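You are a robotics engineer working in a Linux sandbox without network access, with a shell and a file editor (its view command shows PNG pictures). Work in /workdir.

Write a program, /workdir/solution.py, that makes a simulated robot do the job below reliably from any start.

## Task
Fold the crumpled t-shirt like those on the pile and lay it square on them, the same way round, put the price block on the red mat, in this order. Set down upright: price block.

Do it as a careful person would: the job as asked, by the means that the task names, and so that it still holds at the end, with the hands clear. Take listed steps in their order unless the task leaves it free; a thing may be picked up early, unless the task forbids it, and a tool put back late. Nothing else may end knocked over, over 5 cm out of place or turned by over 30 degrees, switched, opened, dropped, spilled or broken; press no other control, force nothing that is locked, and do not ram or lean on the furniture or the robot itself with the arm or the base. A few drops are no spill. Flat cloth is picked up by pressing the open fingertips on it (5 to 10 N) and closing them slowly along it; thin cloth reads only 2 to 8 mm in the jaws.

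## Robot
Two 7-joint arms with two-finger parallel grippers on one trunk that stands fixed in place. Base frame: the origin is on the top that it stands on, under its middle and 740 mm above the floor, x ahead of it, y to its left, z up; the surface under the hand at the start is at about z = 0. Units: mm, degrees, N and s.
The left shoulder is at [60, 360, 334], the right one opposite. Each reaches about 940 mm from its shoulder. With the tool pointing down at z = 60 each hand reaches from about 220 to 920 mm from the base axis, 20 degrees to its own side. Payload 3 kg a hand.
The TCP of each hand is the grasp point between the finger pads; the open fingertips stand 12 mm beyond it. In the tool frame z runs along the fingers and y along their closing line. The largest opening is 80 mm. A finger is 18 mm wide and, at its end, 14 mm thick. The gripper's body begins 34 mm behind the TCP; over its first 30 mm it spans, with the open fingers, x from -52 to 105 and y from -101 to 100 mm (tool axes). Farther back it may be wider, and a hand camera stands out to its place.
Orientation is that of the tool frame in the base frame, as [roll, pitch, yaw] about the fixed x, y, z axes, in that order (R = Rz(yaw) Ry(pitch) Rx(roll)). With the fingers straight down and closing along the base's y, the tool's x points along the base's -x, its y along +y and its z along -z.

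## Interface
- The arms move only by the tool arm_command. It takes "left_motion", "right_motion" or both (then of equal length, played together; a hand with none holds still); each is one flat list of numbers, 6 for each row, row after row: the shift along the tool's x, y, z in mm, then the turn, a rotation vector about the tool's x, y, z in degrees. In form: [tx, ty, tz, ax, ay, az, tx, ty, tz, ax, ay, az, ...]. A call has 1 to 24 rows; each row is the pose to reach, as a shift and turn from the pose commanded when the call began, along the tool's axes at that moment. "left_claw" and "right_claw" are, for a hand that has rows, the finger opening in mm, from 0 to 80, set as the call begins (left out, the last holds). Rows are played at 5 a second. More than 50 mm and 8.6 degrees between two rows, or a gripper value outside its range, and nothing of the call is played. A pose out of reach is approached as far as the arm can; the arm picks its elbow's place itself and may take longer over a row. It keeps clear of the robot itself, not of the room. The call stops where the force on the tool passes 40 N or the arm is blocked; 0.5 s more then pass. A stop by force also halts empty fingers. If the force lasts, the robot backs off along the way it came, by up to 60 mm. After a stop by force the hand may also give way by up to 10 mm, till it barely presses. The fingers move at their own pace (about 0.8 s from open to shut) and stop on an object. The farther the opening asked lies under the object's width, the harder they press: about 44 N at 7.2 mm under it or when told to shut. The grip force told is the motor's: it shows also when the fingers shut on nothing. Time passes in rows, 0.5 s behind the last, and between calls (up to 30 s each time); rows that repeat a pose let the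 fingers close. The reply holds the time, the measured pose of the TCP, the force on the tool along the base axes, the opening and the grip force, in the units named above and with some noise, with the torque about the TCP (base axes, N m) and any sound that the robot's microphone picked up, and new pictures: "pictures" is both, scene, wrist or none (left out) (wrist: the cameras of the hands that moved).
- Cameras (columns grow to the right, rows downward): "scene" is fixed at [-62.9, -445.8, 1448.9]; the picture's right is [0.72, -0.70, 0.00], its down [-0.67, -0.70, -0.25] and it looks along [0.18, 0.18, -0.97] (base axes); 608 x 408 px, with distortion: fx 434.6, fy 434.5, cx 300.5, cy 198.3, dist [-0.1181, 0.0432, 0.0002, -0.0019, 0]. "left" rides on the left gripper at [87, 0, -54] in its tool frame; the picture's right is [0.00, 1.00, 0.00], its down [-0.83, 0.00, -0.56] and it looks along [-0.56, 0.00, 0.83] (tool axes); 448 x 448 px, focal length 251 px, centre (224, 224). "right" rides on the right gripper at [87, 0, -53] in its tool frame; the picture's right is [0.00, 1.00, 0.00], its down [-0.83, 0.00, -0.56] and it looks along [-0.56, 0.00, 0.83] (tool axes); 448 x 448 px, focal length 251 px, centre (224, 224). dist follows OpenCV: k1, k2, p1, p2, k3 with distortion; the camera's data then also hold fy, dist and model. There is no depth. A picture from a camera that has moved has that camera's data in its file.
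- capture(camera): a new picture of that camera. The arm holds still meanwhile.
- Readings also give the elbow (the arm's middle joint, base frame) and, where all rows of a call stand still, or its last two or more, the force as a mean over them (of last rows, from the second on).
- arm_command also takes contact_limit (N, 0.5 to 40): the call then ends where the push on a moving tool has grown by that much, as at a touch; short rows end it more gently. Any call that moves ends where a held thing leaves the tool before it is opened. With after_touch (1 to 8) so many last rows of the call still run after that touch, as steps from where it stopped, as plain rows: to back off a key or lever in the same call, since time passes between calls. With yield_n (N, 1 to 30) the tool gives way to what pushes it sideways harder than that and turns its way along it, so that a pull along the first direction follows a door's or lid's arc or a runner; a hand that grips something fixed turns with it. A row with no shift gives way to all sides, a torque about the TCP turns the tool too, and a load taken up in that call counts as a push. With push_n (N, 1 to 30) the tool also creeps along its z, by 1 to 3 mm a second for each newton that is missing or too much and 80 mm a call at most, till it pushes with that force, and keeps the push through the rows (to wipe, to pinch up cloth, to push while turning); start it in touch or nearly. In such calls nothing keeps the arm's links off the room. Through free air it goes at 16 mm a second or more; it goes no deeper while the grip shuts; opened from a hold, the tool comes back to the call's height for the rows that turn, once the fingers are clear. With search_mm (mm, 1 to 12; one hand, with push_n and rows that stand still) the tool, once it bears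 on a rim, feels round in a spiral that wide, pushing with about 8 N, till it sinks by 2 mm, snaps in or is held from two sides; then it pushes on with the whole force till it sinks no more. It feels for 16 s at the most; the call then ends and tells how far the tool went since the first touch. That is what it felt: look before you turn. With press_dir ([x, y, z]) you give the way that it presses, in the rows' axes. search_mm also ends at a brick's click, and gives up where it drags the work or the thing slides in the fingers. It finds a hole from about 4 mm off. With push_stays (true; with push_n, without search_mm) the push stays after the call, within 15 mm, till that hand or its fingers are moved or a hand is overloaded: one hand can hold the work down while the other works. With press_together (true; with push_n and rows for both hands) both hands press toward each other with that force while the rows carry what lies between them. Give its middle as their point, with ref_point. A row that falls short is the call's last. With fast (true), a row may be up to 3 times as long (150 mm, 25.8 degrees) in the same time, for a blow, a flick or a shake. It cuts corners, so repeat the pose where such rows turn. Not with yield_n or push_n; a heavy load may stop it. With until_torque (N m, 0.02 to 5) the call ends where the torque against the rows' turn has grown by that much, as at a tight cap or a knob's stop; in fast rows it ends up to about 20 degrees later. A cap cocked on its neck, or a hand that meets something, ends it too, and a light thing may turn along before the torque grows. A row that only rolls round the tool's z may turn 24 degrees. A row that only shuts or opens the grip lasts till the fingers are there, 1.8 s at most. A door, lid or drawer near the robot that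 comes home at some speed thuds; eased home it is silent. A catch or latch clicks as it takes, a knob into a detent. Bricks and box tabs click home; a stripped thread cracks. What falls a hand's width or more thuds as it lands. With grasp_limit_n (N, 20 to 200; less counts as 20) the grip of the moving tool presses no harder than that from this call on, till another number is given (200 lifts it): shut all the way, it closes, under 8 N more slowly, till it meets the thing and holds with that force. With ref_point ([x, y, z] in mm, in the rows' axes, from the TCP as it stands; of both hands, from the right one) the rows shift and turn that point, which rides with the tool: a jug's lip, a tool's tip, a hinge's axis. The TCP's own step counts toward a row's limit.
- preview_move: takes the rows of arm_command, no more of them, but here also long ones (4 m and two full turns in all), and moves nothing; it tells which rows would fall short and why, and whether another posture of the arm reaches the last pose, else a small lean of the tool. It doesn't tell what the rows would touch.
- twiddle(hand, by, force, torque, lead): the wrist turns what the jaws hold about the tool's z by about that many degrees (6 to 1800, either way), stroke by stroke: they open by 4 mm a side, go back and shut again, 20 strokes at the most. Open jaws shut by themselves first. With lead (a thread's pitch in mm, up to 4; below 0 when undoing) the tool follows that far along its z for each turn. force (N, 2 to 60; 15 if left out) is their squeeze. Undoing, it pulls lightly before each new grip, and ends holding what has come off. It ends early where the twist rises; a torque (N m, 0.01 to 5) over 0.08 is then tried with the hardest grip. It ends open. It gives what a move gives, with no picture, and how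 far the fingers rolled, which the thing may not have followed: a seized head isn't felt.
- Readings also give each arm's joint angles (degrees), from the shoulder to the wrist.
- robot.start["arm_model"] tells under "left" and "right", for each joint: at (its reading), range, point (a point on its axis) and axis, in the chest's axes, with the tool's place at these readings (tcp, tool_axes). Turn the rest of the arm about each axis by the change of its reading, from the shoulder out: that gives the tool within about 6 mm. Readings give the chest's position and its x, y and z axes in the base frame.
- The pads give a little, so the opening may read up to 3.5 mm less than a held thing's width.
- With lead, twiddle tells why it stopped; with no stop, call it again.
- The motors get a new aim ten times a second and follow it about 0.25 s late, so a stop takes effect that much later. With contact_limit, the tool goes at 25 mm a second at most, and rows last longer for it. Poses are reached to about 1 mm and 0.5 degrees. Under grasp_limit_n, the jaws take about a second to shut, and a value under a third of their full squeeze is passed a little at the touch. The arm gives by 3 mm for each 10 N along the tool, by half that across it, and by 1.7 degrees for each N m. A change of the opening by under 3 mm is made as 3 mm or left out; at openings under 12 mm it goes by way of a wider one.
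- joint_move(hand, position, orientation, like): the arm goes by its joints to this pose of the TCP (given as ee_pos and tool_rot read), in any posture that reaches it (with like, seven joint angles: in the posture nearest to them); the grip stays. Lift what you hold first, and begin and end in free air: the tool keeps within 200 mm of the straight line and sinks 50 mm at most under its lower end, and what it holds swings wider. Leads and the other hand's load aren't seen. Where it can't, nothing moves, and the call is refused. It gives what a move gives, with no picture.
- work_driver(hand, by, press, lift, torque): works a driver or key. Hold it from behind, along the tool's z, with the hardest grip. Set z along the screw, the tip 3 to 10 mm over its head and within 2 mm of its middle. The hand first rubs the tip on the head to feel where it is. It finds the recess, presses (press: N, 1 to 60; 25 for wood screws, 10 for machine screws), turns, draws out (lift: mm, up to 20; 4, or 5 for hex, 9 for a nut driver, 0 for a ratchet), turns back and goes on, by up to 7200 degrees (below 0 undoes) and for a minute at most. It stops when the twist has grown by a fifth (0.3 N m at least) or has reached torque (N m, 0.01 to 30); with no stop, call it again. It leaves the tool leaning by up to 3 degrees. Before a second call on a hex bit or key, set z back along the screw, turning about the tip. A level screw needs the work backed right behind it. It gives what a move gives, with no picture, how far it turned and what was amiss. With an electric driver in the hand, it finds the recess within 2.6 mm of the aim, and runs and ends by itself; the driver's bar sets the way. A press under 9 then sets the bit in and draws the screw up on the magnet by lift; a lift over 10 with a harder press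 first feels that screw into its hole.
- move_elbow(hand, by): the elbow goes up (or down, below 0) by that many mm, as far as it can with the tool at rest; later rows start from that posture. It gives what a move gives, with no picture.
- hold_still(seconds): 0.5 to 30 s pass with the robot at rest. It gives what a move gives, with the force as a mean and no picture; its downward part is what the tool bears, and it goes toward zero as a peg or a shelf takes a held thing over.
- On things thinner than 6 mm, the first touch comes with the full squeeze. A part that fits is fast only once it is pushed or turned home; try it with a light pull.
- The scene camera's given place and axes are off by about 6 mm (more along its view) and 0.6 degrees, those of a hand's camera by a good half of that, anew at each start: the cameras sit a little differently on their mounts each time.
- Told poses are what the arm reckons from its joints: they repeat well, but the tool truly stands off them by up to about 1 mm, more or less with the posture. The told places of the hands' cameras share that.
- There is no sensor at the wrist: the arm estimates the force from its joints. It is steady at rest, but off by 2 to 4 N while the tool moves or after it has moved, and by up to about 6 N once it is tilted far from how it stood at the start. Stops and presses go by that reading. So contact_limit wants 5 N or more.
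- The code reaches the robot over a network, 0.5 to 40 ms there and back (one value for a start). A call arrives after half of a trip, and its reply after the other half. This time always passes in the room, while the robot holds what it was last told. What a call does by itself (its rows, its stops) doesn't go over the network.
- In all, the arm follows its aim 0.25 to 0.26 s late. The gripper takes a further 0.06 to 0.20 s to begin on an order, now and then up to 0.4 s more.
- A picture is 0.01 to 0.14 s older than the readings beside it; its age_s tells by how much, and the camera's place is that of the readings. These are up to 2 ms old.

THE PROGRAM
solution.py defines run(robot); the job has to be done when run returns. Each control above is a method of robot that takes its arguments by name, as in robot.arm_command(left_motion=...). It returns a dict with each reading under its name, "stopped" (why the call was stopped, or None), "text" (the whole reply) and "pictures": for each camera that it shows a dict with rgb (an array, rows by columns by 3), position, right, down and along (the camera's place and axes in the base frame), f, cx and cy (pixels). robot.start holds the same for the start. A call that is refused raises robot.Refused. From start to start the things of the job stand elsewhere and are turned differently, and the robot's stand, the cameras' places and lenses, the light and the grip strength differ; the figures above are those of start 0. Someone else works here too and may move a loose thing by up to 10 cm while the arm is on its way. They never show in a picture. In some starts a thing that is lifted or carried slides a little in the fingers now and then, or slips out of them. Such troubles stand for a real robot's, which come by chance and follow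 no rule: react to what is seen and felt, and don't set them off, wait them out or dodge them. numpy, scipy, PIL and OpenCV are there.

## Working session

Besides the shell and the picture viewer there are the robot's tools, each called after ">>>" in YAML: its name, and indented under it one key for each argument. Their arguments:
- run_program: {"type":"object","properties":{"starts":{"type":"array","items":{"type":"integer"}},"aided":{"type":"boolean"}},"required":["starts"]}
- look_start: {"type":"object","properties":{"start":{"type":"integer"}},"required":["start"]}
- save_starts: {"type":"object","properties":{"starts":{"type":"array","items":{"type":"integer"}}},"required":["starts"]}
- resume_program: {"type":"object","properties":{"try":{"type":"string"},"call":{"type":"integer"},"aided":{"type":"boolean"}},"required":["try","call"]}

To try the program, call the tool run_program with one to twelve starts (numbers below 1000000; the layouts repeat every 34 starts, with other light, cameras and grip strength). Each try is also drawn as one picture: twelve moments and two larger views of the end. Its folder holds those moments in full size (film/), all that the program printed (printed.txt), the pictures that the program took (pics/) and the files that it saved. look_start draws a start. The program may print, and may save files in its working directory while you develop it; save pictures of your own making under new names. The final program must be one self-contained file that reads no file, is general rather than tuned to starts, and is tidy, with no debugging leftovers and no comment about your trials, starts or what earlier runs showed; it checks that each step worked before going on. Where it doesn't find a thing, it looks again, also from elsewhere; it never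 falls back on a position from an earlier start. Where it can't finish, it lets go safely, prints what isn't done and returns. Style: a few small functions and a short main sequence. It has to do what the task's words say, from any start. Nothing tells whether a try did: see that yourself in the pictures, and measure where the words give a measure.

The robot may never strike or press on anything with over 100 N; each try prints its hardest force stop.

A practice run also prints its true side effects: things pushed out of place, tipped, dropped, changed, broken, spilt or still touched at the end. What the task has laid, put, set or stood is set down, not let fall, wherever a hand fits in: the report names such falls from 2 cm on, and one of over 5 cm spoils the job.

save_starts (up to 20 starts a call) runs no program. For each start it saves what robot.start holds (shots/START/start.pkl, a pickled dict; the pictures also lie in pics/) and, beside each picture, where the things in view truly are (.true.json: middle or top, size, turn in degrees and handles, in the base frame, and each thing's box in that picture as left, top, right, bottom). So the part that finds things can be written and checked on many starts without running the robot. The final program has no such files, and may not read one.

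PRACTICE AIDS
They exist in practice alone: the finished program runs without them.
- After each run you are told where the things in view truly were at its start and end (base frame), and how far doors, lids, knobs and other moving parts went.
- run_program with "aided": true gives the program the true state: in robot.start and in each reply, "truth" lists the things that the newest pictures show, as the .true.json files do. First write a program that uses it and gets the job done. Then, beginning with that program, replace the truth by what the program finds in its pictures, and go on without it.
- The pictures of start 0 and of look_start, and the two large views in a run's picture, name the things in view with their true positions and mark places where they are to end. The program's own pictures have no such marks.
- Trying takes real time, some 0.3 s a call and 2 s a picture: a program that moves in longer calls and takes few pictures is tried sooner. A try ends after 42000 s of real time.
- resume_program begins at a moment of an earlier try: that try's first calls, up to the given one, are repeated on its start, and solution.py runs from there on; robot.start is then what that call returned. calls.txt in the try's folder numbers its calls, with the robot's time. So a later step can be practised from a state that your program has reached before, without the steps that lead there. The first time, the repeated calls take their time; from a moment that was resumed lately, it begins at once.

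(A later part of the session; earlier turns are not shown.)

>>> run_program:
  starts: [362,363,364,365,366,367,368,369,370,371,372,373]
  aided: false

```text
start 362: the program ran to its end; ended at 324 s after 183 calls; force stops 0; side effects: none; picture: runs/083_start362/film.png
truly, at the start (base frame, mm): yellow t-shirt middle [247.0, -140.0, 28.0], its own corners (two of the hem, then the upper outer ends) [[182.0, -143.0, 2.0], [236.0, -217.0, 2.0], [273.0, -233.0, 1.0], [180.0, -75.0, 1.0]], the middle of its top edge [349.0, -129.0, 2.0], 21% lying open; price block middle [24.0, -717.0, 17.0], turned -107.0 degrees; red mat top [25.0, -575.0, 3.0], turned -90.0 degrees
truly, at the end (base frame, mm): yellow t-shirt middle [259.0, -499.0, 55.0], its own corners (two of the hem, then the upper outer ends) [[358.0, -525.0, 49.0], [307.0, -571.0, 52.0], [287.0, -486.0, 52.0], [297.0, -407.0, 65.0]], the middle of its top edge [346.0, -567.0, 43.0], 28% lying open; price block middle [26.0, -576.0, 20.0], turned -90.0 degrees; red mat top [25.0, -575.0, 3.0], turned -90.0 degrees
Done.

start 363: the program ran to its end; ended at 359 s after 187 calls; force stops 0; side effects: none; picture: runs/083_start363/film.png
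truly, at the start (base frame, mm): yellow t-shirt middle [302.0, -274.0, 28.0], its own corners (two of the hem, then the upper outer ends) [[367.0, -275.0, 2.0], [317.0, -199.0, 2.0], [280.0, -180.0, 1.0], [365.0, -343.0, 1.0]], the middle of its top edge [200.0, -281.0, 2.0], 21% lying open; price block middle [456.0, 343.0, 17.0], turned 89.0 degrees; red mat top [425.0, 225.0, 3.0], turned 90.0 degrees; folded yellow t-shirt middle [219.0, 135.0, 31.0], turned 70.0 degrees; folded yellow t-shirt middle [209.0, 132.0, 10.0], turned 67.0 degrees
truly, at the end (base frame, mm): yellow t-shirt middle [232.0, 141.0, 56.0], its own corners (two of the hem, then the upper outer ends) [[136.0, 134.0, 50.0], [174.0, 189.0, 47.0], [208.0, 125.0, 47.0], [223.0, 99.0, 50.0]], the middle of its top edge [126.0, 181.0, 43.0], 27% lying open; price block middle [424.0, 239.0, 20.0], turned 75.0 degrees; red mat top [425.0, 225.0, 3.0], turned 90.0 degrees
Done.

start 364: the program ran to its end; ended at 404 s after 224 calls; force stops 0; side effects: none; picture: runs/083_start364/film.png
truly, at the start (base frame, mm): yellow t-shirt middle [170.0, 127.0, 28.0], its own corners (two of the hem, then the upper outer ends) [[235.0, 119.0, 2.0], [195.0, 201.0, 2.0], [160.0, 223.0, 1.0], [226.0, 52.0, 1.0]], the middle of its top edge [69.0, 133.0, 2.0], 21% lying open; price block middle [386.0, 724.0, 17.0], turned 60.0 degrees; red mat top [375.0, 575.0, 3.0], turned 90.0 degrees; folded yellow t-shirt middle [148.0, 555.0, 31.0], turned 88.0 degrees; folded yellow t-shirt middle [138.0, 554.0, 10.0], turned 86.0 degrees
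truly, at the end (base frame, mm): yellow t-shirt middle [153.0, 565.0, 53.0], its own corners (two of the hem, then the upper outer ends) [[70.0, 529.0, 51.0], [69.0, 599.0, 50.0], [133.0, 629.0, 51.0], [165.0, 524.0, 51.0]], the middle of its top edge [43.0, 549.0, 43.0], 29% lying open; price block middle [376.0, 574.0, 20.0], turned 90.0 degrees; red mat top [375.0, 575.0, 3.0], turned 90.0 degrees
Done.

start 365: the program ran to its end; ended at 350 s after 187 calls; force stops 0; side effects: none; picture: runs/083_start365/film.png
truly, at the start (base frame, mm): yellow t-shirt middle [299.0, -268.0, 28.0], its own corners (two of the hem, then the upper outer ends) [[362.0, -285.0, 2.0], [333.0, -198.0, 2.0], [302.0, -172.0, 1.0], [344.0, -350.0, 1.0]], the middle of its top edge [199.0, -248.0, 2.0], 20% lying open; price block middle [368.0, 365.0, 17.0], turned -135.0 degrees; red mat top [425.0, 225.0, 3.0], turned 90.0 degrees; folded yellow t-shirt middle [210.0, 140.0, 31.0], turned 102.0 degrees
truly, at the end (base frame, mm): yellow t-shirt middle [220.0, 141.0, 54.0], its own corners (two of the hem, then the upper outer ends) [[140.0, 82.0, 52.0], [138.0, 142.0, 51.0], [208.0, 101.0, 49.0], [221.0, 76.0, 54.0]], the middle of its top edge [114.0, 134.0, 43.0], 27% lying open; price block middle [425.0, 225.0, 20.0], turned -105.0 degrees; red mat top [425.0, 225.0, 3.0], turned 90.0 degrees
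Done.

start 366: the program ran to its end; ended at 335 s after 182 calls; force stops 0; side effects: none; picture: runs/083_start366/film.png
truly, at the start (base frame, mm): yellow t-shirt middle [209.0, -124.0, 28.0], its own corners (two of the hem, then the upper outer ends) [[144.0, -123.0, 2.0], [195.0, -199.0, 2.0], [231.0, -218.0, 1.0], [145.0, -56.0, 1.0]], the middle of its top edge [311.0, -117.0, 2.0], 20% lying open; price block middle [78.0, -752.0, 17.0], turned -153.0 degrees; red mat top [25.0, -575.0, 3.0], turned -90.0 degrees; folded yellow t-shirt middle [242.0, -518.0, 31.0], turned -87.0 degrees; folded yellow t-shirt middle [253.0, -512.0, 10.0], turned -89.0 degrees
truly, at the end (base frame, mm): yellow t-shirt middle [232.0, -524.0, 54.0], its own corners (two of the hem, then the upper outer ends) [[320.0, -469.0, 50.0], [329.0, -533.0, 57.0], [223.0, -522.0, 48.0], [235.0, -505.0, 64.0]], the middle of its top edge [343.0, -542.0, 51.0], 27% lying open; price block middle [25.0, -589.0, 20.0], turned -105.0 degrees; red mat top [25.0, -575.0, 3.0], turned -90.0 degrees
Done.

start 367: the program ran to its end; ended at 320 s after 182 calls; force stops 0; side effects: none; picture: runs/083_start367/film.png
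truly, at the start (base frame, mm): yellow t-shirt middle [168.0, 60.0, 28.0], its own corners (two of the hem, then the upper outer ends) [[224.0, 27.0, 2.0], [218.0, 119.0, 2.0], [195.0, 152.0, 1.0], [190.0, -31.0, 1.0]], the middle of its top edge [76.0, 104.0, 2.0], 21% lying open; price block middle [345.0, 818.0, 17.0], turned -127.0 degrees; red mat top [325.0, 575.0, 3.0], turned 90.0 degrees
truly, at the end (base frame, mm): yellow t-shirt middle [334.0, 293.0, -13.0], its own corners (two of the hem, then the upper outer ends) [[427.0, 204.0, -165.0], [409.0, 372.0, -123.0], [258.0, 356.0, 1.0], [308.0, 84.0, 7.0]], the middle of its top edge [196.0, 257.0, 9.0], 46% lying open; red mat top [325.0, 575.0, 3.0], turned 90.0 degrees
Stopped, because the shirt has not kept its shape. Not done: lay it square on the pile; put the price block on the red mat.

start 368: the program ran to its end; ended at 419 s after 223 calls; force stops 0; side effects: none; picture: runs/083_start368/film.png
truly, at the start (base frame, mm): yellow t-shirt middle [185.0, 102.0, 28.0], its own corners (two of the hem, then the upper outer ends) [[250.0, 96.0, 2.0], [205.0, 176.0, 2.0], [171.0, 197.0, 1.0], [243.0, 29.0, 1.0]], the middle of its top edge [83.0, 104.0, 2.0], 20% lying open; price block middle [408.0, 815.0, 17.0], turned 102.0 degrees; red mat top [375.0, 575.0, 3.0], turned 90.0 degrees; folded yellow t-shirt middle [171.0, 565.0, 31.0], turned 66.0 degrees; folded yellow t-shirt middle [161.0, 560.0, 10.0], turned 64.0 degrees
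truly, at the end (base frame, mm): yellow t-shirt middle [174.0, 563.0, 53.0], its own corners (two of the hem, then the upper outer ends) [[70.0, 571.0, 51.0], [108.0, 632.0, 50.0], [178.0, 573.0, 47.0], [160.0, 499.0, 51.0]], the middle of its top edge [79.0, 608.0, 49.0], 28% lying open; price block middle [377.0, 574.0, 20.0], turned 90.0 degrees; red mat top [375.0, 575.0, 3.0], turned 90.0 degrees
Done.

start 369: the program ran to its end; ended at 316 s after 179 calls; force stops 0; side effects: none; picture: runs/083_start369/film.png
truly, at the start (base frame, mm): yellow t-shirt middle [221.0, -32.0, 28.0], its own corners (two of the hem, then the upper outer ends) [[156.0, -32.0, 2.0], [208.0, -108.0, 2.0], [245.0, -126.0, 1.0], [156.0, 35.0, 1.0]], the middle of its top edge [323.0, -23.0, 2.0], 21% lying open; price block middle [65.0, -742.0, 17.0], turned 76.0 degrees; red mat top [25.0, -575.0, 3.0], turned -90.0 degrees
truly, at the end (base frame, mm): yellow t-shirt middle [272.0, -540.0, 55.0], its own corners (two of the hem, then the upper outer ends) [[350.0, -472.0, 52.0], [368.0, -536.0, 53.0], [261.0, -572.0, 49.0], [249.0, -465.0, 60.0]], the middle of its top edge [379.0, -516.0, 43.0], 28% lying open; price block middle [26.0, -577.0, 20.0], turned 91.0 degrees; red mat top [25.0, -575.0, 3.0], turned -90.0 degrees
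Done.

start 370: the program ran to its end; ended at 330 s after 183 calls; force stops 0; side effects: none; picture: runs/083_start370/film.png
truly, at the start (base frame, mm): yellow t-shirt middle [211.0, -80.0, 28.0], its own corners (two of the hem, then the upper outer ends) [[154.0, -47.0, 2.0], [162.0, -139.0, 2.0], [185.0, -172.0, 1.0], [188.0, 11.0, 1.0]], the middle of its top edge [303.0, -123.0, 2.0], 20% lying open; price block middle [139.0, -735.0, 17.0], turned 119.0 degrees; red mat top [25.0, -575.0, 3.0], turned -90.0 degrees; folded yellow t-shirt middle [276.0, -559.0, 31.0], turned -82.0 degrees; folded yellow t-shirt middle [287.0, -549.0, 10.0], turned -84.0 degrees
truly, at the end (base frame, mm): yellow t-shirt middle [267.0, -551.0, 55.0], its own corners (two of the hem, then the upper outer ends) [[348.0, -514.0, 52.0], [351.0, -561.0, 51.0], [258.0, -564.0, 46.0], [275.0, -476.0, 52.0]], the middle of its top edge [378.0, -543.0, 43.0], 27% lying open; price block middle [22.0, -576.0, 20.0], turned 75.0 degrees; red mat top [25.0, -575.0, 3.0], turned -90.0 degrees
Done.

start 371: the program ran to its end; ended at 451 s after 251 calls; force stops 1, the hardest at 40 N; side effects: none; picture: runs/083_start371/film.png
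truly, at the start (base frame, mm): yellow t-shirt middle [182.0, 112.0, 28.0], its own corners (two of the hem, then the upper outer ends) [[242.0, 85.0, 2.0], [226.0, 176.0, 2.0], [199.0, 207.0, 1.0], [215.0, 24.0, 1.0]], the middle of its top edge [86.0, 145.0, 2.0], 20% lying open; price block middle [352.0, 732.0, 17.0], turned -16.0 degrees; red mat top [375.0, 575.0, 3.0], turned 90.0 degrees
truly, at the end (base frame, mm): yellow t-shirt middle [79.0, 579.0, 52.0], its own corners (two of the hem, then the upper outer ends) [[5.0, 519.0, 51.0], [-20.0, 604.0, 50.0], [72.0, 560.0, 47.0], [68.0, 509.0, 51.0]], the middle of its top edge [-26.0, 560.0, 49.0], 28% lying open; price block middle [375.0, 573.0, 20.0], turned -90.0 degrees; red mat top [375.0, 575.0, 3.0], turned 90.0 degrees
Done.

start 372: the program ran to its end; ended at 362 s after 196 calls; force stops 0; side effects: price block was let fall 3 cm into its place; picture: runs/083_start372/film.png
truly, at the start (base frame, mm): yellow t-shirt middle [263.0, 155.0, 28.0], its own corners (two of the hem, then the upper outer ends) [[328.0, 156.0, 2.0], [276.0, 231.0, 2.0], [239.0, 248.0, 1.0], [328.0, 89.0, 1.0]], the middle of its top edge [161.0, 146.0, 2.0], 20% lying open; price block middle [401.0, 729.0, 17.0], turned 59.0 degrees; red mat top [375.0, 575.0, 3.0], turned 90.0 degrees
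truly, at the end (base frame, mm): yellow t-shirt middle [196.0, 601.0, 54.0], its own corners (two of the hem, then the upper outer ends) [[123.0, 516.0, 52.0], [95.0, 596.0, 52.0], [199.0, 615.0, 46.0], [248.0, 515.0, 39.0]], the middle of its top edge [103.0, 573.0, 52.0], 28% lying open; price block middle [377.0, 575.0, 20.0], turned 93.0 degrees; red mat top [375.0, 575.0, 3.0], turned 90.0 degrees
Done.

start 373: the program ran to its end; ended at 317 s after 181 calls; force stops 0; side effects: none; picture: runs/083_start373/film.png
truly, at the start (base frame, mm): yellow t-shirt middle [303.0, 66.0, 28.0], its own corners (two of the hem, then the upper outer ends) [[358.0, 30.0, 2.0], [357.0, 122.0, 2.0], [336.0, 157.0, 1.0], [320.0, -26.0, 1.0]], the middle of its top edge [214.0, 116.0, 2.0], 20% lying open; price block middle [331.0, 747.0, 17.0], turned 28.0 degrees; red mat top [425.0, 525.0, 3.0], turned 90.0 degrees; folded yellow t-shirt middle [204.0, 548.0, 31.0], turned 111.0 degrees; folded yellow t-shirt middle [196.0, 540.0, 10.0], turned 109.0 degrees
truly, at the end (base frame, mm): yellow t-shirt middle [212.0, 567.0, 55.0], its own corners (two of the hem, then the upper outer ends) [[140.0, 504.0, 51.0], [118.0, 558.0, 54.0], [211.0, 590.0, 53.0], [219.0, 498.0, 58.0]], the middle of its top edge [111.0, 532.0, 49.0], 26% lying open; price block middle [426.0, 526.0, 20.0], turned 45.0 degrees; red mat top [425.0, 525.0, 3.0], turned 90.0 degrees
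Done.
```

```bash
cd /workdir; cmp solution.py tmp/final_083.py && echo same; python3 tmp/pk4.py 083; python3 tmp/end.py 083
```

```text
same
083_start362 L22 pull -102 pushed -22 mid [ -2. -19.] turn -2 size [212. 206.] pk [223. 198.] 0
083_start363 L23 pull -82 pushed -9 mid [ -1. -10.] turn 1 size [214. 187.] pk [226. 187.] 1
083_start364 L24 pull 96 pushed None mid [ 4. -9.] turn 2 size [223. 196.] pk [234. 191.] 84
083_start365 L25 pull -106 pushed 0 mid [-2. -4.] turn 1 size [214. 189.] pk [223. 191.] 1
083_start366 L26 pull -152 pushed None mid [-1. -4.] turn 6 size [216. 191.] pk [226. 188.] -1
083_start368 L28 pull 152 pushed None mid [ 1. -2.] turn -3 size [212. 189.] pk [221. 195.] 5
083_start369 L29 pull -152 pushed None mid [-1.  1.] turn 1 size [215. 190.] pk [220. 190.] 1
083_start370 L30 pull -141 pushed 0 mid [2. 6.] turn 4 size [214. 189.] pk [220. 188.] 1
083_start371 L31 pull 111 pushed 16 mid [ 1. 15.] turn 0 size [210. 204.] pk [230. 210.] 2
083_start372 L32 pull -92 pushed -10 mid [ 1. -2.] turn -5 size [203. 208.] pk [203. 203.] 0
083_start373 L33 pull -86 pushed -18 mid [ -8. -14.] turn 4 size [211. 193.] pk [222. 192.] -2
083_start362 whole 218x210 edges [  7 -27 -11 -10] Done.
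083_start363 whole 223x192 edges [  8  -9  -9 -12] Done.
083_start364 whole 226x198 edges [  7 -12   1  -5] Done.
083_start365 whole 219x193 edges [  6  -4 -10  -4] Done.
083_start366 whole 223x196 edges [ 6 -5 -8 -3] Done.
runs/083_start367 -- Failed('it is not where it was seen before')
083_start368 whole 221x195 edges [10 -3 -7 -3] Done.
083_start369 whole 224x193 edges [ 6  0 -9  1] Done.
083_start370 whole 219x191 edges [10  6 -6  5] Done.
083_start371 whole 225x209 edges [11  8 -9 22] Done.
083_start372 whole 215x211 edges [ 14 -11 -13   7] Done.
083_start373 whole 221x193 edges [  2 -16 -17 -11] Done.
```

View /workdir/tmp/v.jpg

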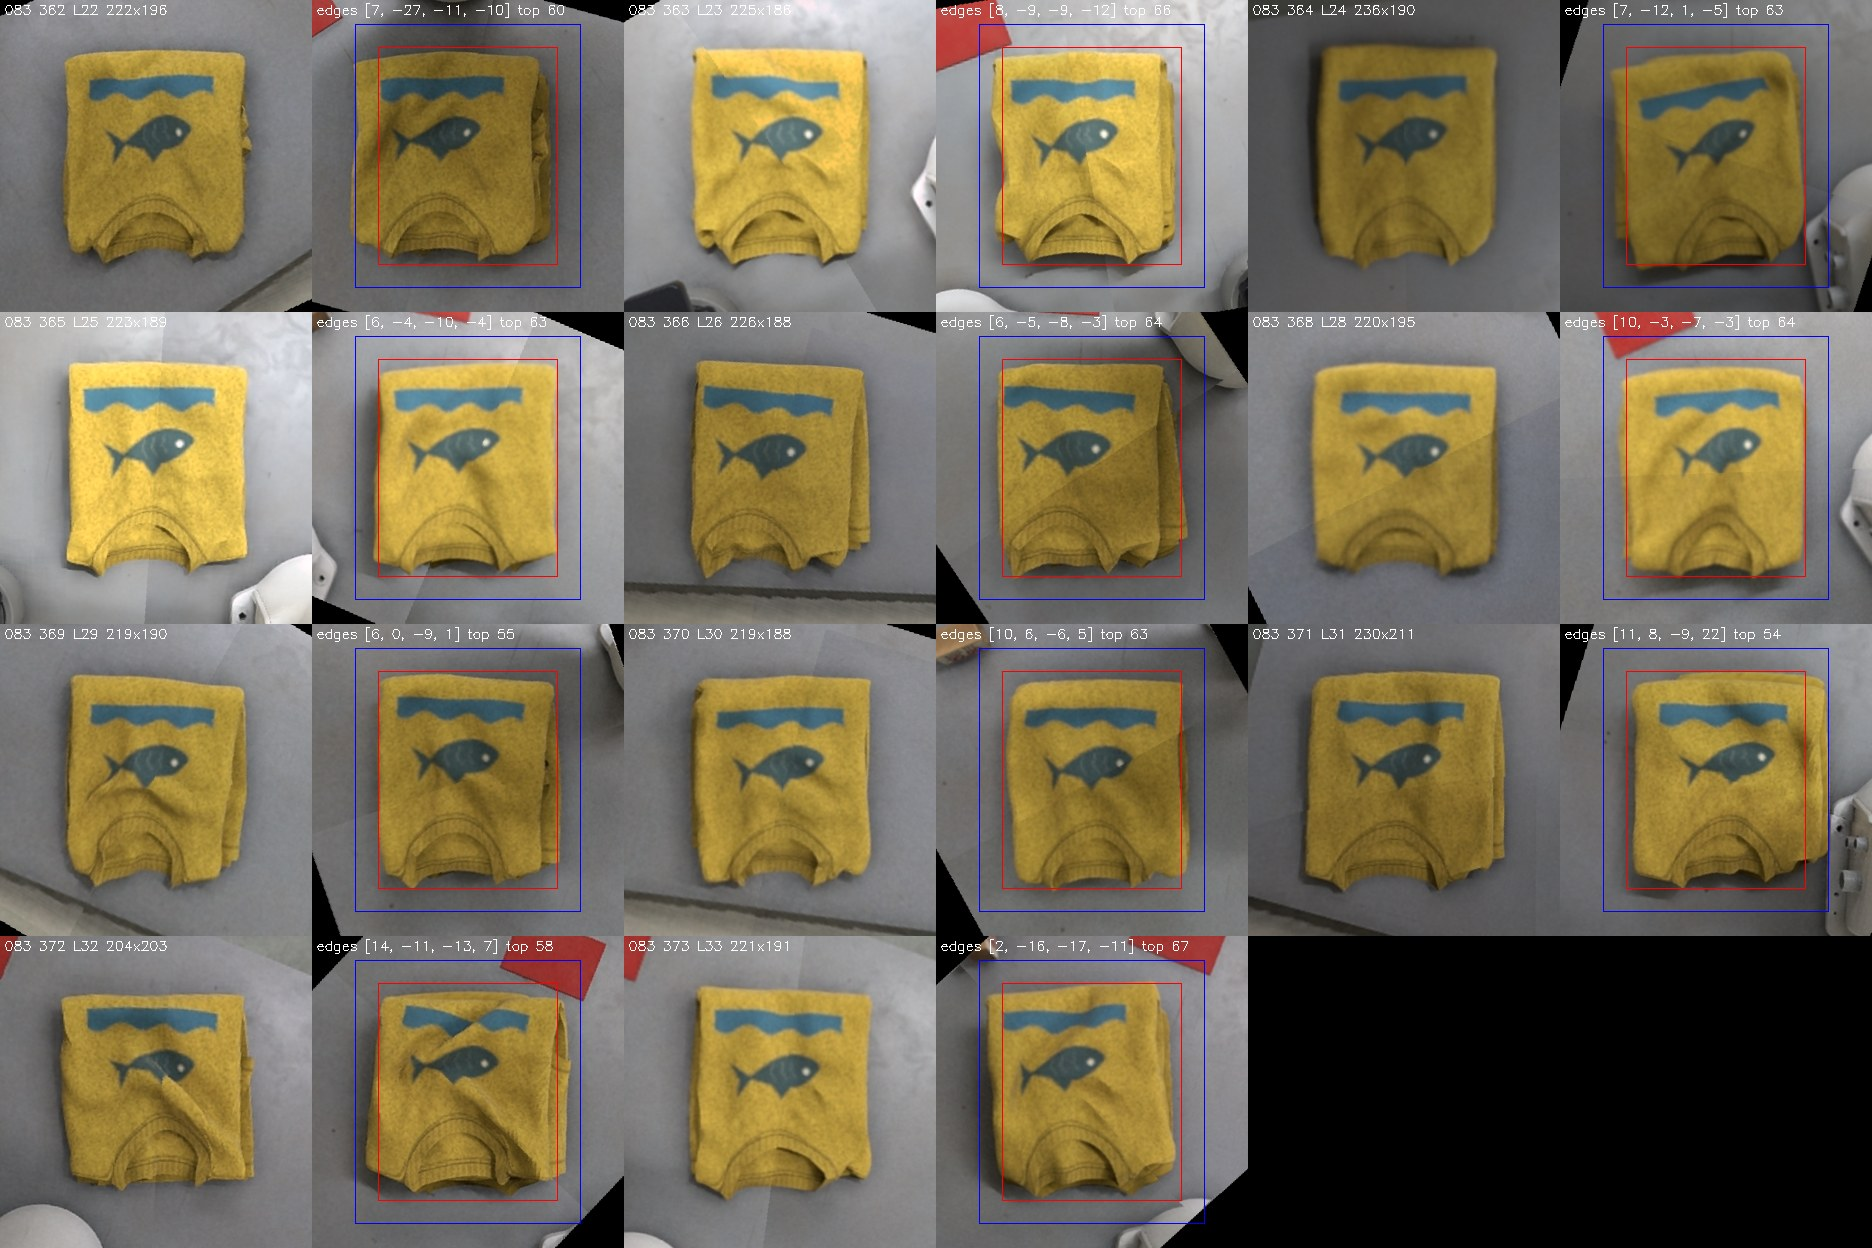

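```bash
cd /workdir && ls && wc -l solution.py dev/*.py && cmp solution.py tmp/final_083.py && echo same
```

```text
__pycache__
dev
dev_023
dev_029
dev_031
dev_039
dev_043
dev_045
dev_046
dev_049
dev_050
dev_051
dev_052
dev_055
dev_062
dev_065
dev_072
dev_077
dev_081
pics
runs
shots
solution.py
start0
tmp
  1261 solution.py
   408 dev/a_geo.py
   131 dev/b_see.py
   728 dev/c_steps.py
     7 dev/final.py
    51 dev/h_log.py
    38 dev/kin.py
    22 dev/main.py
     1 dev/model.py
    39 dev/r0.py
    26 dev/r1.py
    27 dev/r10.py
    18 dev/r11.py
    15 dev/r12.py
    22 dev/r13.py
    13 dev/r14.py
    21 dev/r15.py
    28 dev/r2.py
    19 dev/r3.py
    11 dev/r4.py
     6 dev/r5.py
    32 dev/r6.py
     3 dev/r7.py
    41 dev/r7lib.py
    19 dev/r8.py
    19 dev/r9.py
  3006 total
same
```

```bash
cd /workdir && cat dev/c_steps.py | head -420
```

```text
# ---------------------------------------------------------------- looking round

def nearer(place):
    return 'left' if place[1] > 0 else 'right'


def look(arms, centre, apart=150, z=400):
    """A picture from each hand of the table round `centre`."""
    arms.travel(leaned({h: np.r_[centre + [0, apart * SIDE[h]], z, -90 * SIDE[h], 0, 8 * SIDE[h]] for h in HANDS}))
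    return arms.shots()


def overhead(arms, centre, z=290, sides=(-40, 40)):
    """Pictures from side by side, straight above `centre`, by the nearer hand."""
    hand = nearer(centre)
    out = heading(way(heading(centre - SHOULDER[hand])) + way(heading(centre - POLE)))
    pictures = []
    for side in sides:
        xy = Frame(centre, out).at(34, side)
        arms.travel(leaned({hand: np.r_[xy, z, wrist_turn(hand, xy, out), -16 * way(out)]}))
        pictures += arms.shots([hand])
    return pictures


def survey(arms, attempt=0):
    """A coarse plan of all the table. Each further attempt sees it from other places."""
    ahead = (0, 70, -70)[attempt % 3]
    arms.travel({hand: rest(hand) + [ahead, 0, 0, 0, 0, 0] for hand in HANDS})
    return Plan(arms.shots() + look(arms, np.array([330 + ahead, 0]), 230, 450), (300, 0), (400, 920), cell=4, z=20)


class Folded(Frame):
    """A folded shirt: a frame at its middle that faces its collar, its length, width and the height of its top."""

    def __init__(self, plan, mask, top):
        frame, *size = box(plan.xy[mask])
        marks = plan.xy[mask & plan.printed()]
        if len(marks) * plan.cell ** 2 < 500:
            raise Failed('no print shows on the folded shirt')
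        quarter = round(wrap(heading(frame.origin - marks.mean(axis=0)) - frame.angle) / 90)
        super().__init__(frame.origin, wrap(frame.angle + 90 * quarter))
        self.length, self.width = self.size = np.roll(size, quarter)
        self.top, self.plan, self.points, self.rim = top, plan, plan.xy[mask], self.origin + RIM * self.size @ self.axes

    def gap(self, points):
        """How far the points are from the shirt; below zero within it."""
        beyond = abs(self.of(points)) - self.size / 2
        return norm(np.maximum(beyond, 0), axis=-1) + np.minimum(beyond.max(axis=-1), 0)


def measure_folded(arms, centre, beside=None):
    """Measure the folded shirt near `centre`, from right above it. `beside` is a pile that is no part of it."""
    def found(plan):
        return plan.nearest(plan.cloth() & (beside.gap(plan.xy) > 10 if beside else True), centre, 15000)

    for _ in range(3):
        pictures = overhead(arms, centre, 330)
        plan = Plan(pictures, centre, 230, z=40)
        top = np.median(plan.heights(110)[found(plan)])
        plan = Plan(pictures, centre, 230, z=top - 8)
        shirt = Folded(plan, found(plan), top)
        if norm(shirt.origin - centre) < 45:
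            break
        centre = shirt.origin
    log('folded', show(shirt))
    return shirt


def measure_pile(arms, site):
    """Measure the pile anew, since it may have been moved. Where something lies against it, the last measure stands."""
    pile = measure_folded(arms, site.pile.origin)
    if abs(pile.size - site.pile.size).max() < 30:
        site.pile = pile


def measure_packet(arms, site):
    """Measure the folded shirt, which has to lie whole on the table."""
    packet = measure_folded(arms, site.shirt, site.pile)
    site.shirt = packet.origin
    if abs(packet.size - site.pile.size).max() > 60:
        raise Failed('the shirt has not kept its shape')
    return packet


class Site:
    """The pile, the middle of the heap, the table's front edge, the floor to open the shirt out on and the bench to fold it at."""

    def __init__(self, arms):
        for attempt in range(3):
            plan = survey(arms, attempt)
            self.front = front_edge(plan.pictures[2:])
            ROOM['behind'] = min(ROOM['behind'], self.front - TABLE[0] + 15)
            blobs = plan.blobs(plan.cloth(), 15000)
            blobs.sort(key=lambda blob: -(blob & plan.printed()).sum() * (blob.sum() / np.prod(box(plan.xy[blob])[1:])) ** 4)
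            with suppress(Failed):
                if len(blobs) > 1:
                    self.pile = measure_folded(arms, plan.xy[blobs[0]].mean(axis=0))
                    break
        else:
            raise Failed('the pile and the shirt are not both in sight')
        self.heap = plan.xy[max(blobs[1:], key=np.sum)].mean(axis=0)
        self.blocks = [plan.xy[blob].mean(axis=0) for blob in self.sighted(plan, WOOD, BLOCK)[:1]]
        self.floor, self.bench = choose_places(self.pile, self.front)
        self.draped = False     # whether the flat shirt lies partly over the pile
        self.shirt = None       # the shirt's middle, once it is folded
        log('site', self.front, self.heap.round(), show(self.bench), np.round(self.blocks).tolist(), {h: m.round(1).tolist() for h, m in arms.mounts.items()})

    def clash(self, frames, size, clear_of_pile=False):
        """How far cloth of this size, at these frames, would run into something or off the table."""
        rims = np.array([frame.origin + RIM * size @ frame.axes for frame in frames])
        gaps = [norm(rims - centre, axis=2) - radius for centre, radius in FEET + [(place, 40) for place in self.blocks]]
        gaps += [self.pile.gap(rims) - 10] * clear_of_pile
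        over_edge = max(rims[..., 0].max() - min(self.front + 20, AHEAD - 15), self.front - TABLE[0] - rims[..., 0].min(),
                        abs(rims[..., 1]).max() - TABLE[1])
        return max(0, 12 - np.min(gaps)) + max(0, over_edge)

    def sighted(self, plan, colour, size):
        """The patches on the table that may be a thing of this colour and size, those nearest to the pile first."""
        gap, area = self.pile.gap(plan.xy), size[0] * size[1]
        blobs = plan.blobs(plan.colour(*colour) & (gap > 12) & (plan.xy[..., 0] < self.front + 10), area / 4)
        return sorted((blob for blob in blobs if blob.sum() * plan.cell ** 2 < 4 * area), key=lambda blob: gap[blob].mean())


def outline(arms, site):
    """The points of the table that the shirt covers."""
    middle = site.bench.at(200)
    plan = Plan(look(arms, middle), middle, 380)
    on_bench = (abs(site.bench.of(plan.xy) - [FLAT[0] / 2, 0]) < FLAT / 2).all(axis=2)
    return plan.xy[plan.nearest(plan.cloth() & ((site.pile.gap(plan.xy) > 25) | on_bench & site.draped), middle, 15000)]


# ---------------------------------------------------------------- handling cloth

def point(xy, z, closing, tilt=0):
    return np.r_[xy, z, closing, tilt]


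def pressing(pose, width):
    """The pose at the height where the fingertips, `width` apart, press on cloth that lies on the table."""
    corners = rotation(pose).apply(list(product((-9, 9), (-width / 2, width / 2), [TIP])))
    return np.r_[pose[:2], 1.8 - corners[:, 2].min(), pose[3:]]


def pinch(arms, station, width, inward=np.zeros(2), thick=CLOTH):
    """Press the open fingertips on the cloth and close them toward `inward`. A hand that has caught less than `thick` bites deeper."""
    hands = list(station)
    for more in (0, 7, 14):
        low = {hand: pressing(pose, width + more) + np.r_[inward * more / 2, 0, 0, 0, 0] for hand, pose in station.items()}
        arms.move([raised(low, by) for by in (50, 38, 27, 16, 6, 4, 3, 2, 1, 0)], 30, claw=width + more)
        excess = {hand: np.clip(arms.reading[hand + '_contact_force'][2] - 4, -4, 8) for hand in low}
        arms.play([{hand: pose + [0, 0, excess[hand] / 4, 0, 0, 0] for hand, pose in arms.poses(low).items()}])
        low = arms.poses(low)
        for eased_by in (0, 3, 6):
            shut = {hand: pose + np.r_[inward * (width + more) / 2, eased_by, 0, 0, 0] for hand, pose in low.items()}
            if arms.play(divided([arms.poses(low), shut], 12) + [shut] * 2, claw=0):
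                break
        station = {hand: pose for hand, pose in station.items() if arms.opening(hand) < thick}
        if more == 14 or not station:
            break
        log('REBITE', list(station))
        arms.play([raised(arms.poses(station), by) for by in (4, 4, 4, 25)], claw=30)
    check_hold(arms, hands)


def check_hold(arms, hands):
    if not all(map(arms.holds, hands)):
        raise Failed('it is not in the jaws')


def release(arms, slack, wipe=()):
    """Loosen the shut jaws by `slack`, draw them along the stations `wipe` so that the cloth slides out, and back them out."""
    way_out = [arms.poses(arms.shut()), *wipe]
    clear = {hand: backed(pose, 40) for hand, pose in way_out[-1].items()}
    arms.play(way_out[:1] * 3 + divided(way_out + [clear], 15), claw=[slack + 2 * arms.opening(hand) for hand in way_out[0]])
    arms.play(divided([arms.poses(clear), clear, clear, over(clear, 70)], 35), claw=80)


def lead(arms, ways, inward, width, left_over=0, thick=CLOTH, step=32):
    """Pinch the cloth at the start of one of the ways and take it along, but for the last `left_over` stations. Returns those."""
    stations = arms.start_on(ways)
    reached = len(stations) - left_over
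    pinch(arms, stations[0], width, way(inward), thick)
    log('leans', [round(p[4:] @ way(inward - 90)) for p in stations[-1].values()] if left_over else '')
    arms.move(stations[1:reached], step)
    check_hold(arms, stations[0])
    return stations[reached:]


def lay_down(arms, stations, drift, slack):
    """Take the cloth along the stations, all shifted by `drift`, and let it slide out of the jaws on the way to the last one."""
    *carry, wipe = (shifted(station, np.r_[drift, 0]) for station in stations)
    arms.play(divided([arms.poses(wipe), *carry], 16))
    check_hold(arms, wipe)
    release(arms, slack, [wipe])


def press_along(arms, ways):
    """Press the open fingertips on the cloth and slide it along the table."""
    stations = arms.start_on(ways)
    arms.move([raised(stations[0], by) for by in (40, 28, 17, 8, 0)], 30, claw=80)
    arms.play(stations[:1] * 9, push_n=10)
    low = arms.poses(stations[0])
    arms.move([{h: np.r_[pose[:2], low[h][2], pose[3:]] for h, pose in station.items()} for station in stations[1:]], 25, push_n=10)
    arms.move([raised(arms.poses(low), 30), over(arms.poses(low), 80)], 30)


def turn_over(start, end, inward, heights):
    """A track that takes an edge from `start` over to `end`, by way of six heights."""
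    return [point(start + (end - start) * part, z, inward) for part, z in zip((0.07, 0.25, 0.5, 0.75, 0.93, 1), heights)]


def until(done, step, arms, site, points, *more):
    """Do a step on the shirt, look at it, and do the step again while its outline is not as it should be."""
    for _ in range(4):
        try:
            step(arms, site, points, *more)
        except Failed as failure:
            log('FAILED', step.__name__, failure)
            arms.let_go()
        points = outline(arms, site)
        if done(site, points, *more):
            return points
        log('NOT DONE', step.__name__)
    raise Failed('the step "%s" does not come out right' % step.__name__.replace('_', ' '))


# ---------------------------------------------------------------- spreading the shirt

def choose_places(pile, front):
    """The floor to open the shirt out on, and the bench to fold it at: a frame that stands at the hem's middle and faces the collar."""
    side = np.sign(pile.origin[1])
    if abs(pile.origin[1]) < 350:
        return Frame((front - 95, side * ((side * pile.rim[:, 1]).min() - 190)), 0), Frame((90, -25 * side), 0)
    if front < 610:
        return Frame((min(345, front - 90), 0), 0), Frame((np.clip(front - 402, 58, 90), 0), 0)
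    return Frame((345, 0), 180), Frame((min(front - 85, 595), -108), 180)


def heap_lobes(arms, place):
    """The points that the heap covers and the tips of what sticks out of it, the large and flat ones first."""
    for _ in range(3):
        plan = Plan(overhead(arms, place), place, 230, z=10)
        heap = plan.nearest(plan.cloth(), place, 12000)
        place, last = plan.xy[heap].mean(axis=0), place
        if norm(place - last) < 45:
            break
    heights = plan.heights()
    lobes = sorted(plan.lobes(heap), key=lambda lobe: -lobe[0].sum() / (max(np.median(heights[lobe[0]]), 15) + 10))
    log('lobes', place.round(), [(tip.round().tolist(), int(part.sum() * 4), float(np.median(heights[part]))) for part, tip in lobes])
    return plan.xy[heap], lobes


def bring_heap(arms, site):
    """Slide the heap to the floor, its collar to the back of that frame. Returns the ways from its middle to the left and right cuff."""
    points, lobes = heap_lobes(arms, site.heap)
    if len(lobes) < 3:
        raise Failed('the collar and the cuffs do not all show')
    heap = points.mean(axis=0)
    collar, *cuffs = [tip for _, tip in sorted(lobes[:3], key=lambda lobe: -lobe[0].sum())]
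    now = Frame(np.mean(cuffs, axis=0), heading(cuffs[0] - cuffs[1]) - 90)
    now = Frame(now.origin, now.angle + 180 * (now.of(collar)[0] > 0))
    goal = Frame(site.floor.origin, now.angle + wrap(site.floor.angle - now.angle))
    track = [point(heap, 30, now.angle), point(heap, 36, now.angle), point(goal.at(*now.of(heap)), 36, goal.angle)]
    stations = arms.start_on(ways_along([track], site.pile))
    arms.move([raised(stations[0], by) for by in (40, 25, 12, 0)], 30, claw=80)
    arms.jaws(stations[0], 0)
    check_hold(arms, stations[0])
    arms.move(stations[1:])
    release(arms, 80)
    site.heap = goal.at(*now.of(heap))
    return [goal.at(0, side * norm(cuffs[0] - cuffs[1]) / 2) - site.heap for side in (1, -1)]


def outermost(points, direction):
    """A place on the cloth near its farthest reach in this direction."""
    return points[np.argsort(-points @ direction)[:70]].mean(axis=0)


def open_out(arms, site, points, cuffs):
    """Hang the shirt by its cuffs, pull it wide and lay it down hem first."""
    floor = site.floor
    if np.ptp(floor.of(points)[:, 1]) < 330:
        points, lobes = heap_lobes(arms, points.mean(axis=0))
        middle = points.mean(axis=0)
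        left, right = (min([tip for _, tip in lobes if norm(tip - middle - cuff) < 60] or [outermost(points, cuff)],
                           key=lambda tip: norm(tip - middle - cuff)) for cuff in cuffs)
        log('cuffs', (left - middle - cuffs[0]).round(), (right - middle - cuffs[1]).round())
    else:
        left, right = (outermost(points, side * floor.axes[1]) for side in (1, -1))
    if norm(left - right) < 140:
        raise Failed('the cuffs do not both show')
    angle = floor.angle + wrap(heading(left - right) - 90 - floor.angle)
    hang = [(-80, 420, 200), (-125, 330, 235), (-110, 305, 235), (-70, 265, 235), (-5, 187, 235), (60, 110, 225), (65, 60, 190)]
    tracks = [[point(cuff + 4 * side * way(angle + 90), z, angle) for z in (20, 150)]
              + [point(np.minimum(floor.at(s, side * t), (site.front - 60, np.inf)), z, floor.angle) for s, z, t in hang]
              for cuff, side in ((left, 1), (right, -1))]
    stations = arms.start_on(ways_along(tracks, site.pile))

    def wider(station, by):
        return {hand: pose + [0, by * SIDE[hand], 0, 0, 0, 0] for hand, pose in station.items()}

    pinch(arms, stations[0], 60)
    arms.move(stations[1:4])
    arms.play([wider(stations[3], by) for by in range(3, 19, 3)], contact_limit=5)
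    check_hold(arms, HANDS)
    gained = arms.pose('left')[1] - stations[3]['left'][1]
    arms.move([wider(station, gained - 6) for station in stations[3:]])
    release(arms, 54)


def hem_of(site, points, depth):
    """A frame in the middle of the hem of the shirt on the bench, even where that hangs over the table's edge, and the width."""
    hem, width, _ = hem_frame(points, site.bench.angle, depth)
    hidden = max(FLAT[0] - hem.of(points)[:, 0].max(), 0) * (hem.origin[0] > site.front - 10)
    return Frame(hem.at(-hidden), hem.angle), width


def hem_shows(site, points, *_):
    _, width, fill = hem_frame(points, site.bench.angle, 80)
    log('hem', round(width), round(fill, 3))
    return width > 1.5 * site.pile.width and fill > 0.85


def overlap(site, hem):
    """How far, across it, the flat shirt with its hem at this frame reaches over the pile."""
    return FLAT[1] / 2 - abs(hem.of(site.pile.rim)[:, 1]).min()


def lay_flat(arms, site, points):
    """Hang the shirt by its hem and lay it down collar first, its hem at the bench's origin."""
    bench, (hem, width, _) = site.bench, hem_frame(points, site.bench.angle, 80)
    lay = [(460, 430), (435, 402), (330, 330), (210, 210), (150, 150), (90, 90), (45, 48), (25, 27)]
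    tracks = []
    for t in (width / 2 - 18, 18 - width / 2):
        grip = edge(hem.of(points), 1, t, -1) + 27
        if site.pile.gap(hem.at(grip, t)) < 15:
            raise Failed('the hem lies on the pile')
        step_up = np.interp(site.pile.gap(bench.at(60, t)), (30, 70), (site.pile.top + 9, 0))
        tracks.append([point(hem.at(grip + s, t), z, hem.angle) for s, z in ((-20, 20), (10, 120), (60, 250), (160, 460))]
                      + [point(np.minimum(bench.at(s, t), (AHEAD - 100, np.inf)), z + step_up * (s < 250), bench.angle) for s, z in lay])
    stations = arms.start_on(ways_along(tracks, site.pile))
    pinch(arms, stations[0], 40, way(hem.angle))
    arms.move(stations[1:5])
    arms.move(stations[4:])
    check_hold(arms, HANDS)
    release(arms, 30)
    site.draped = overlap(site, bench) > 0


def lies_flat(site, points):
    hem, width, fill = hem_frame(points, site.bench.angle, 170)
    log('flat', show(hem), round(width), round(fill, 3), hem.of(points)[:, 0].max().round())
    laid_out = hem.of(points)[:, 0].max() > (310 if points[:, 0].max() > site.front else 0.93 * FLAT[0])
    return width > 1.6 * site.pile.width and fill > (0.91 if site.draped else 0.95) and laid_out


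def spread_shirt(arms, site):
    """Get from the heap to the shirt lying flat, face down, on the bench. Returns its outline."""
    cuffs = retried(arms, bring_heap, site)
    points = until(hem_shows, open_out, arms, site, np.array([site.heap]), cuffs)
    return until(lies_flat, lay_flat, arms, site, points)


# ---------------------------------------------------------------- folding

def flap_grips(site, points, hem, side, line):
    """Where the hem and the sleeve on one side still reach out beyond the line t = `line`, as (s, t) of the edge."""
    st = hem.of(points[points[:, 0] < site.front])
    sleeve = max(range(260, max(int(st[:, 0].max()) - 30, 262), 6), key=lambda s: side * edge(st, 0, s, side, 14) - 0.6 * abs(s - 325))
    bottom = min(range(42, 100, 4), key=lambda s: max(0, 122 - hem.at(s)[0]) + max(0, hem.at(s, line + 75 * side)[0] + 30 - site.front)
                 + max(0, 205 - min(norm(hem.at(s, line + 70 * side) - foot) for foot in SHOULDER.values())))
    return [(s, edge(st, 0, s, side)) for s in (bottom, sleeve) if side * (edge(st, 0, s, side) - line) > 32]


def fold_side(arms, site, points, hem, side, line):
    """Fold one side of the shirt in, about the line t = `line` of the hem's frame."""
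    inward, tracks = hem.angle - 90 * side, []
    for s, t in flap_grips(site, points, hem, side, line):
        grip = t - 24 * side
        flap = abs(grip - line)
        laid = flap - 12 if s < FLAT[0] / 2 else min(flap - 38, 84 if hem.at(FLAT[0])[0] > site.front + 25 else 100)
        start, end = hem.at(s, grip), hem.at(s, line - side * max(laid, 12))
        log('  grip', s, round(grip), round(line), round(laid))
        heights = np.linspace(20, 28, 6) + min(flap, 130) * np.array([0.38, 0.65, 0.75, 0.65, 0.38, 0])
        tracks.append([point(hem.at(s, grip + 18 * side), 21, inward)] + turn_over(start, end, inward, heights))
    lead(arms, ways_along(tracks, site.pile), inward, 36)
    release(arms, 24)


def side_is_in(*args):
    return not flap_grips(*args)


def slide_shirt(arms, site, hem, goal, side=0):
    """Slide the shirt by both hands, pressed on one side of it or on its middle, till its hem is at `goal`. Returns its outline."""
    frames = route(hem, goal, count=4)
    spots = np.percentile([s for s in range(60, 375, 5) if 190 < hem.at(s)[0] < min(site.front - 35, AHEAD - 125)], [0, 100])
    log('aside', show(goal), spots)
    closings = [0] if site.draped else [0, 90]
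    press_along(arms, [way for closing in closings for way in ways_along(
        [[point(f.at(s, (25 if closing else 50) * side), 22, f.angle + closing) for f in frames] for s in spots], site.pile, len(frames))])
    site.bench, site.draped = goal, False
    return outline(arms, site)


def fold_sides(arms, site, points):
    """Fold one side in, slide the shirt by it, which draws the other sleeve out straight, and fold that side in."""
    hem, half = hem_of(site, points, 170)[0], site.pile.width / 2 - 7
    side = -np.sign(hem.of(site.pile.origin)[1]) if site.draped else -1
    until(side_is_in, fold_side, arms, site, points, hem, side, side * half)
    aside = Frame(hem.at(15 * site.draped, side * np.clip(overlap(site, hem) + 35, 120, 165)), hem.angle)
    points = slide_shirt(arms, site, hem, aside, side)
    hem, width = hem_of(site, points, 170)
    return until(side_is_in, fold_side, arms, site, points, hem, -side, side * (width / 2 - 7 - 2 * half))


def draw_back(arms, site, points):
    """Slide the strip back between the pole and an arm's foot, till its collar end is on the table; fold in what stands out there."""
```

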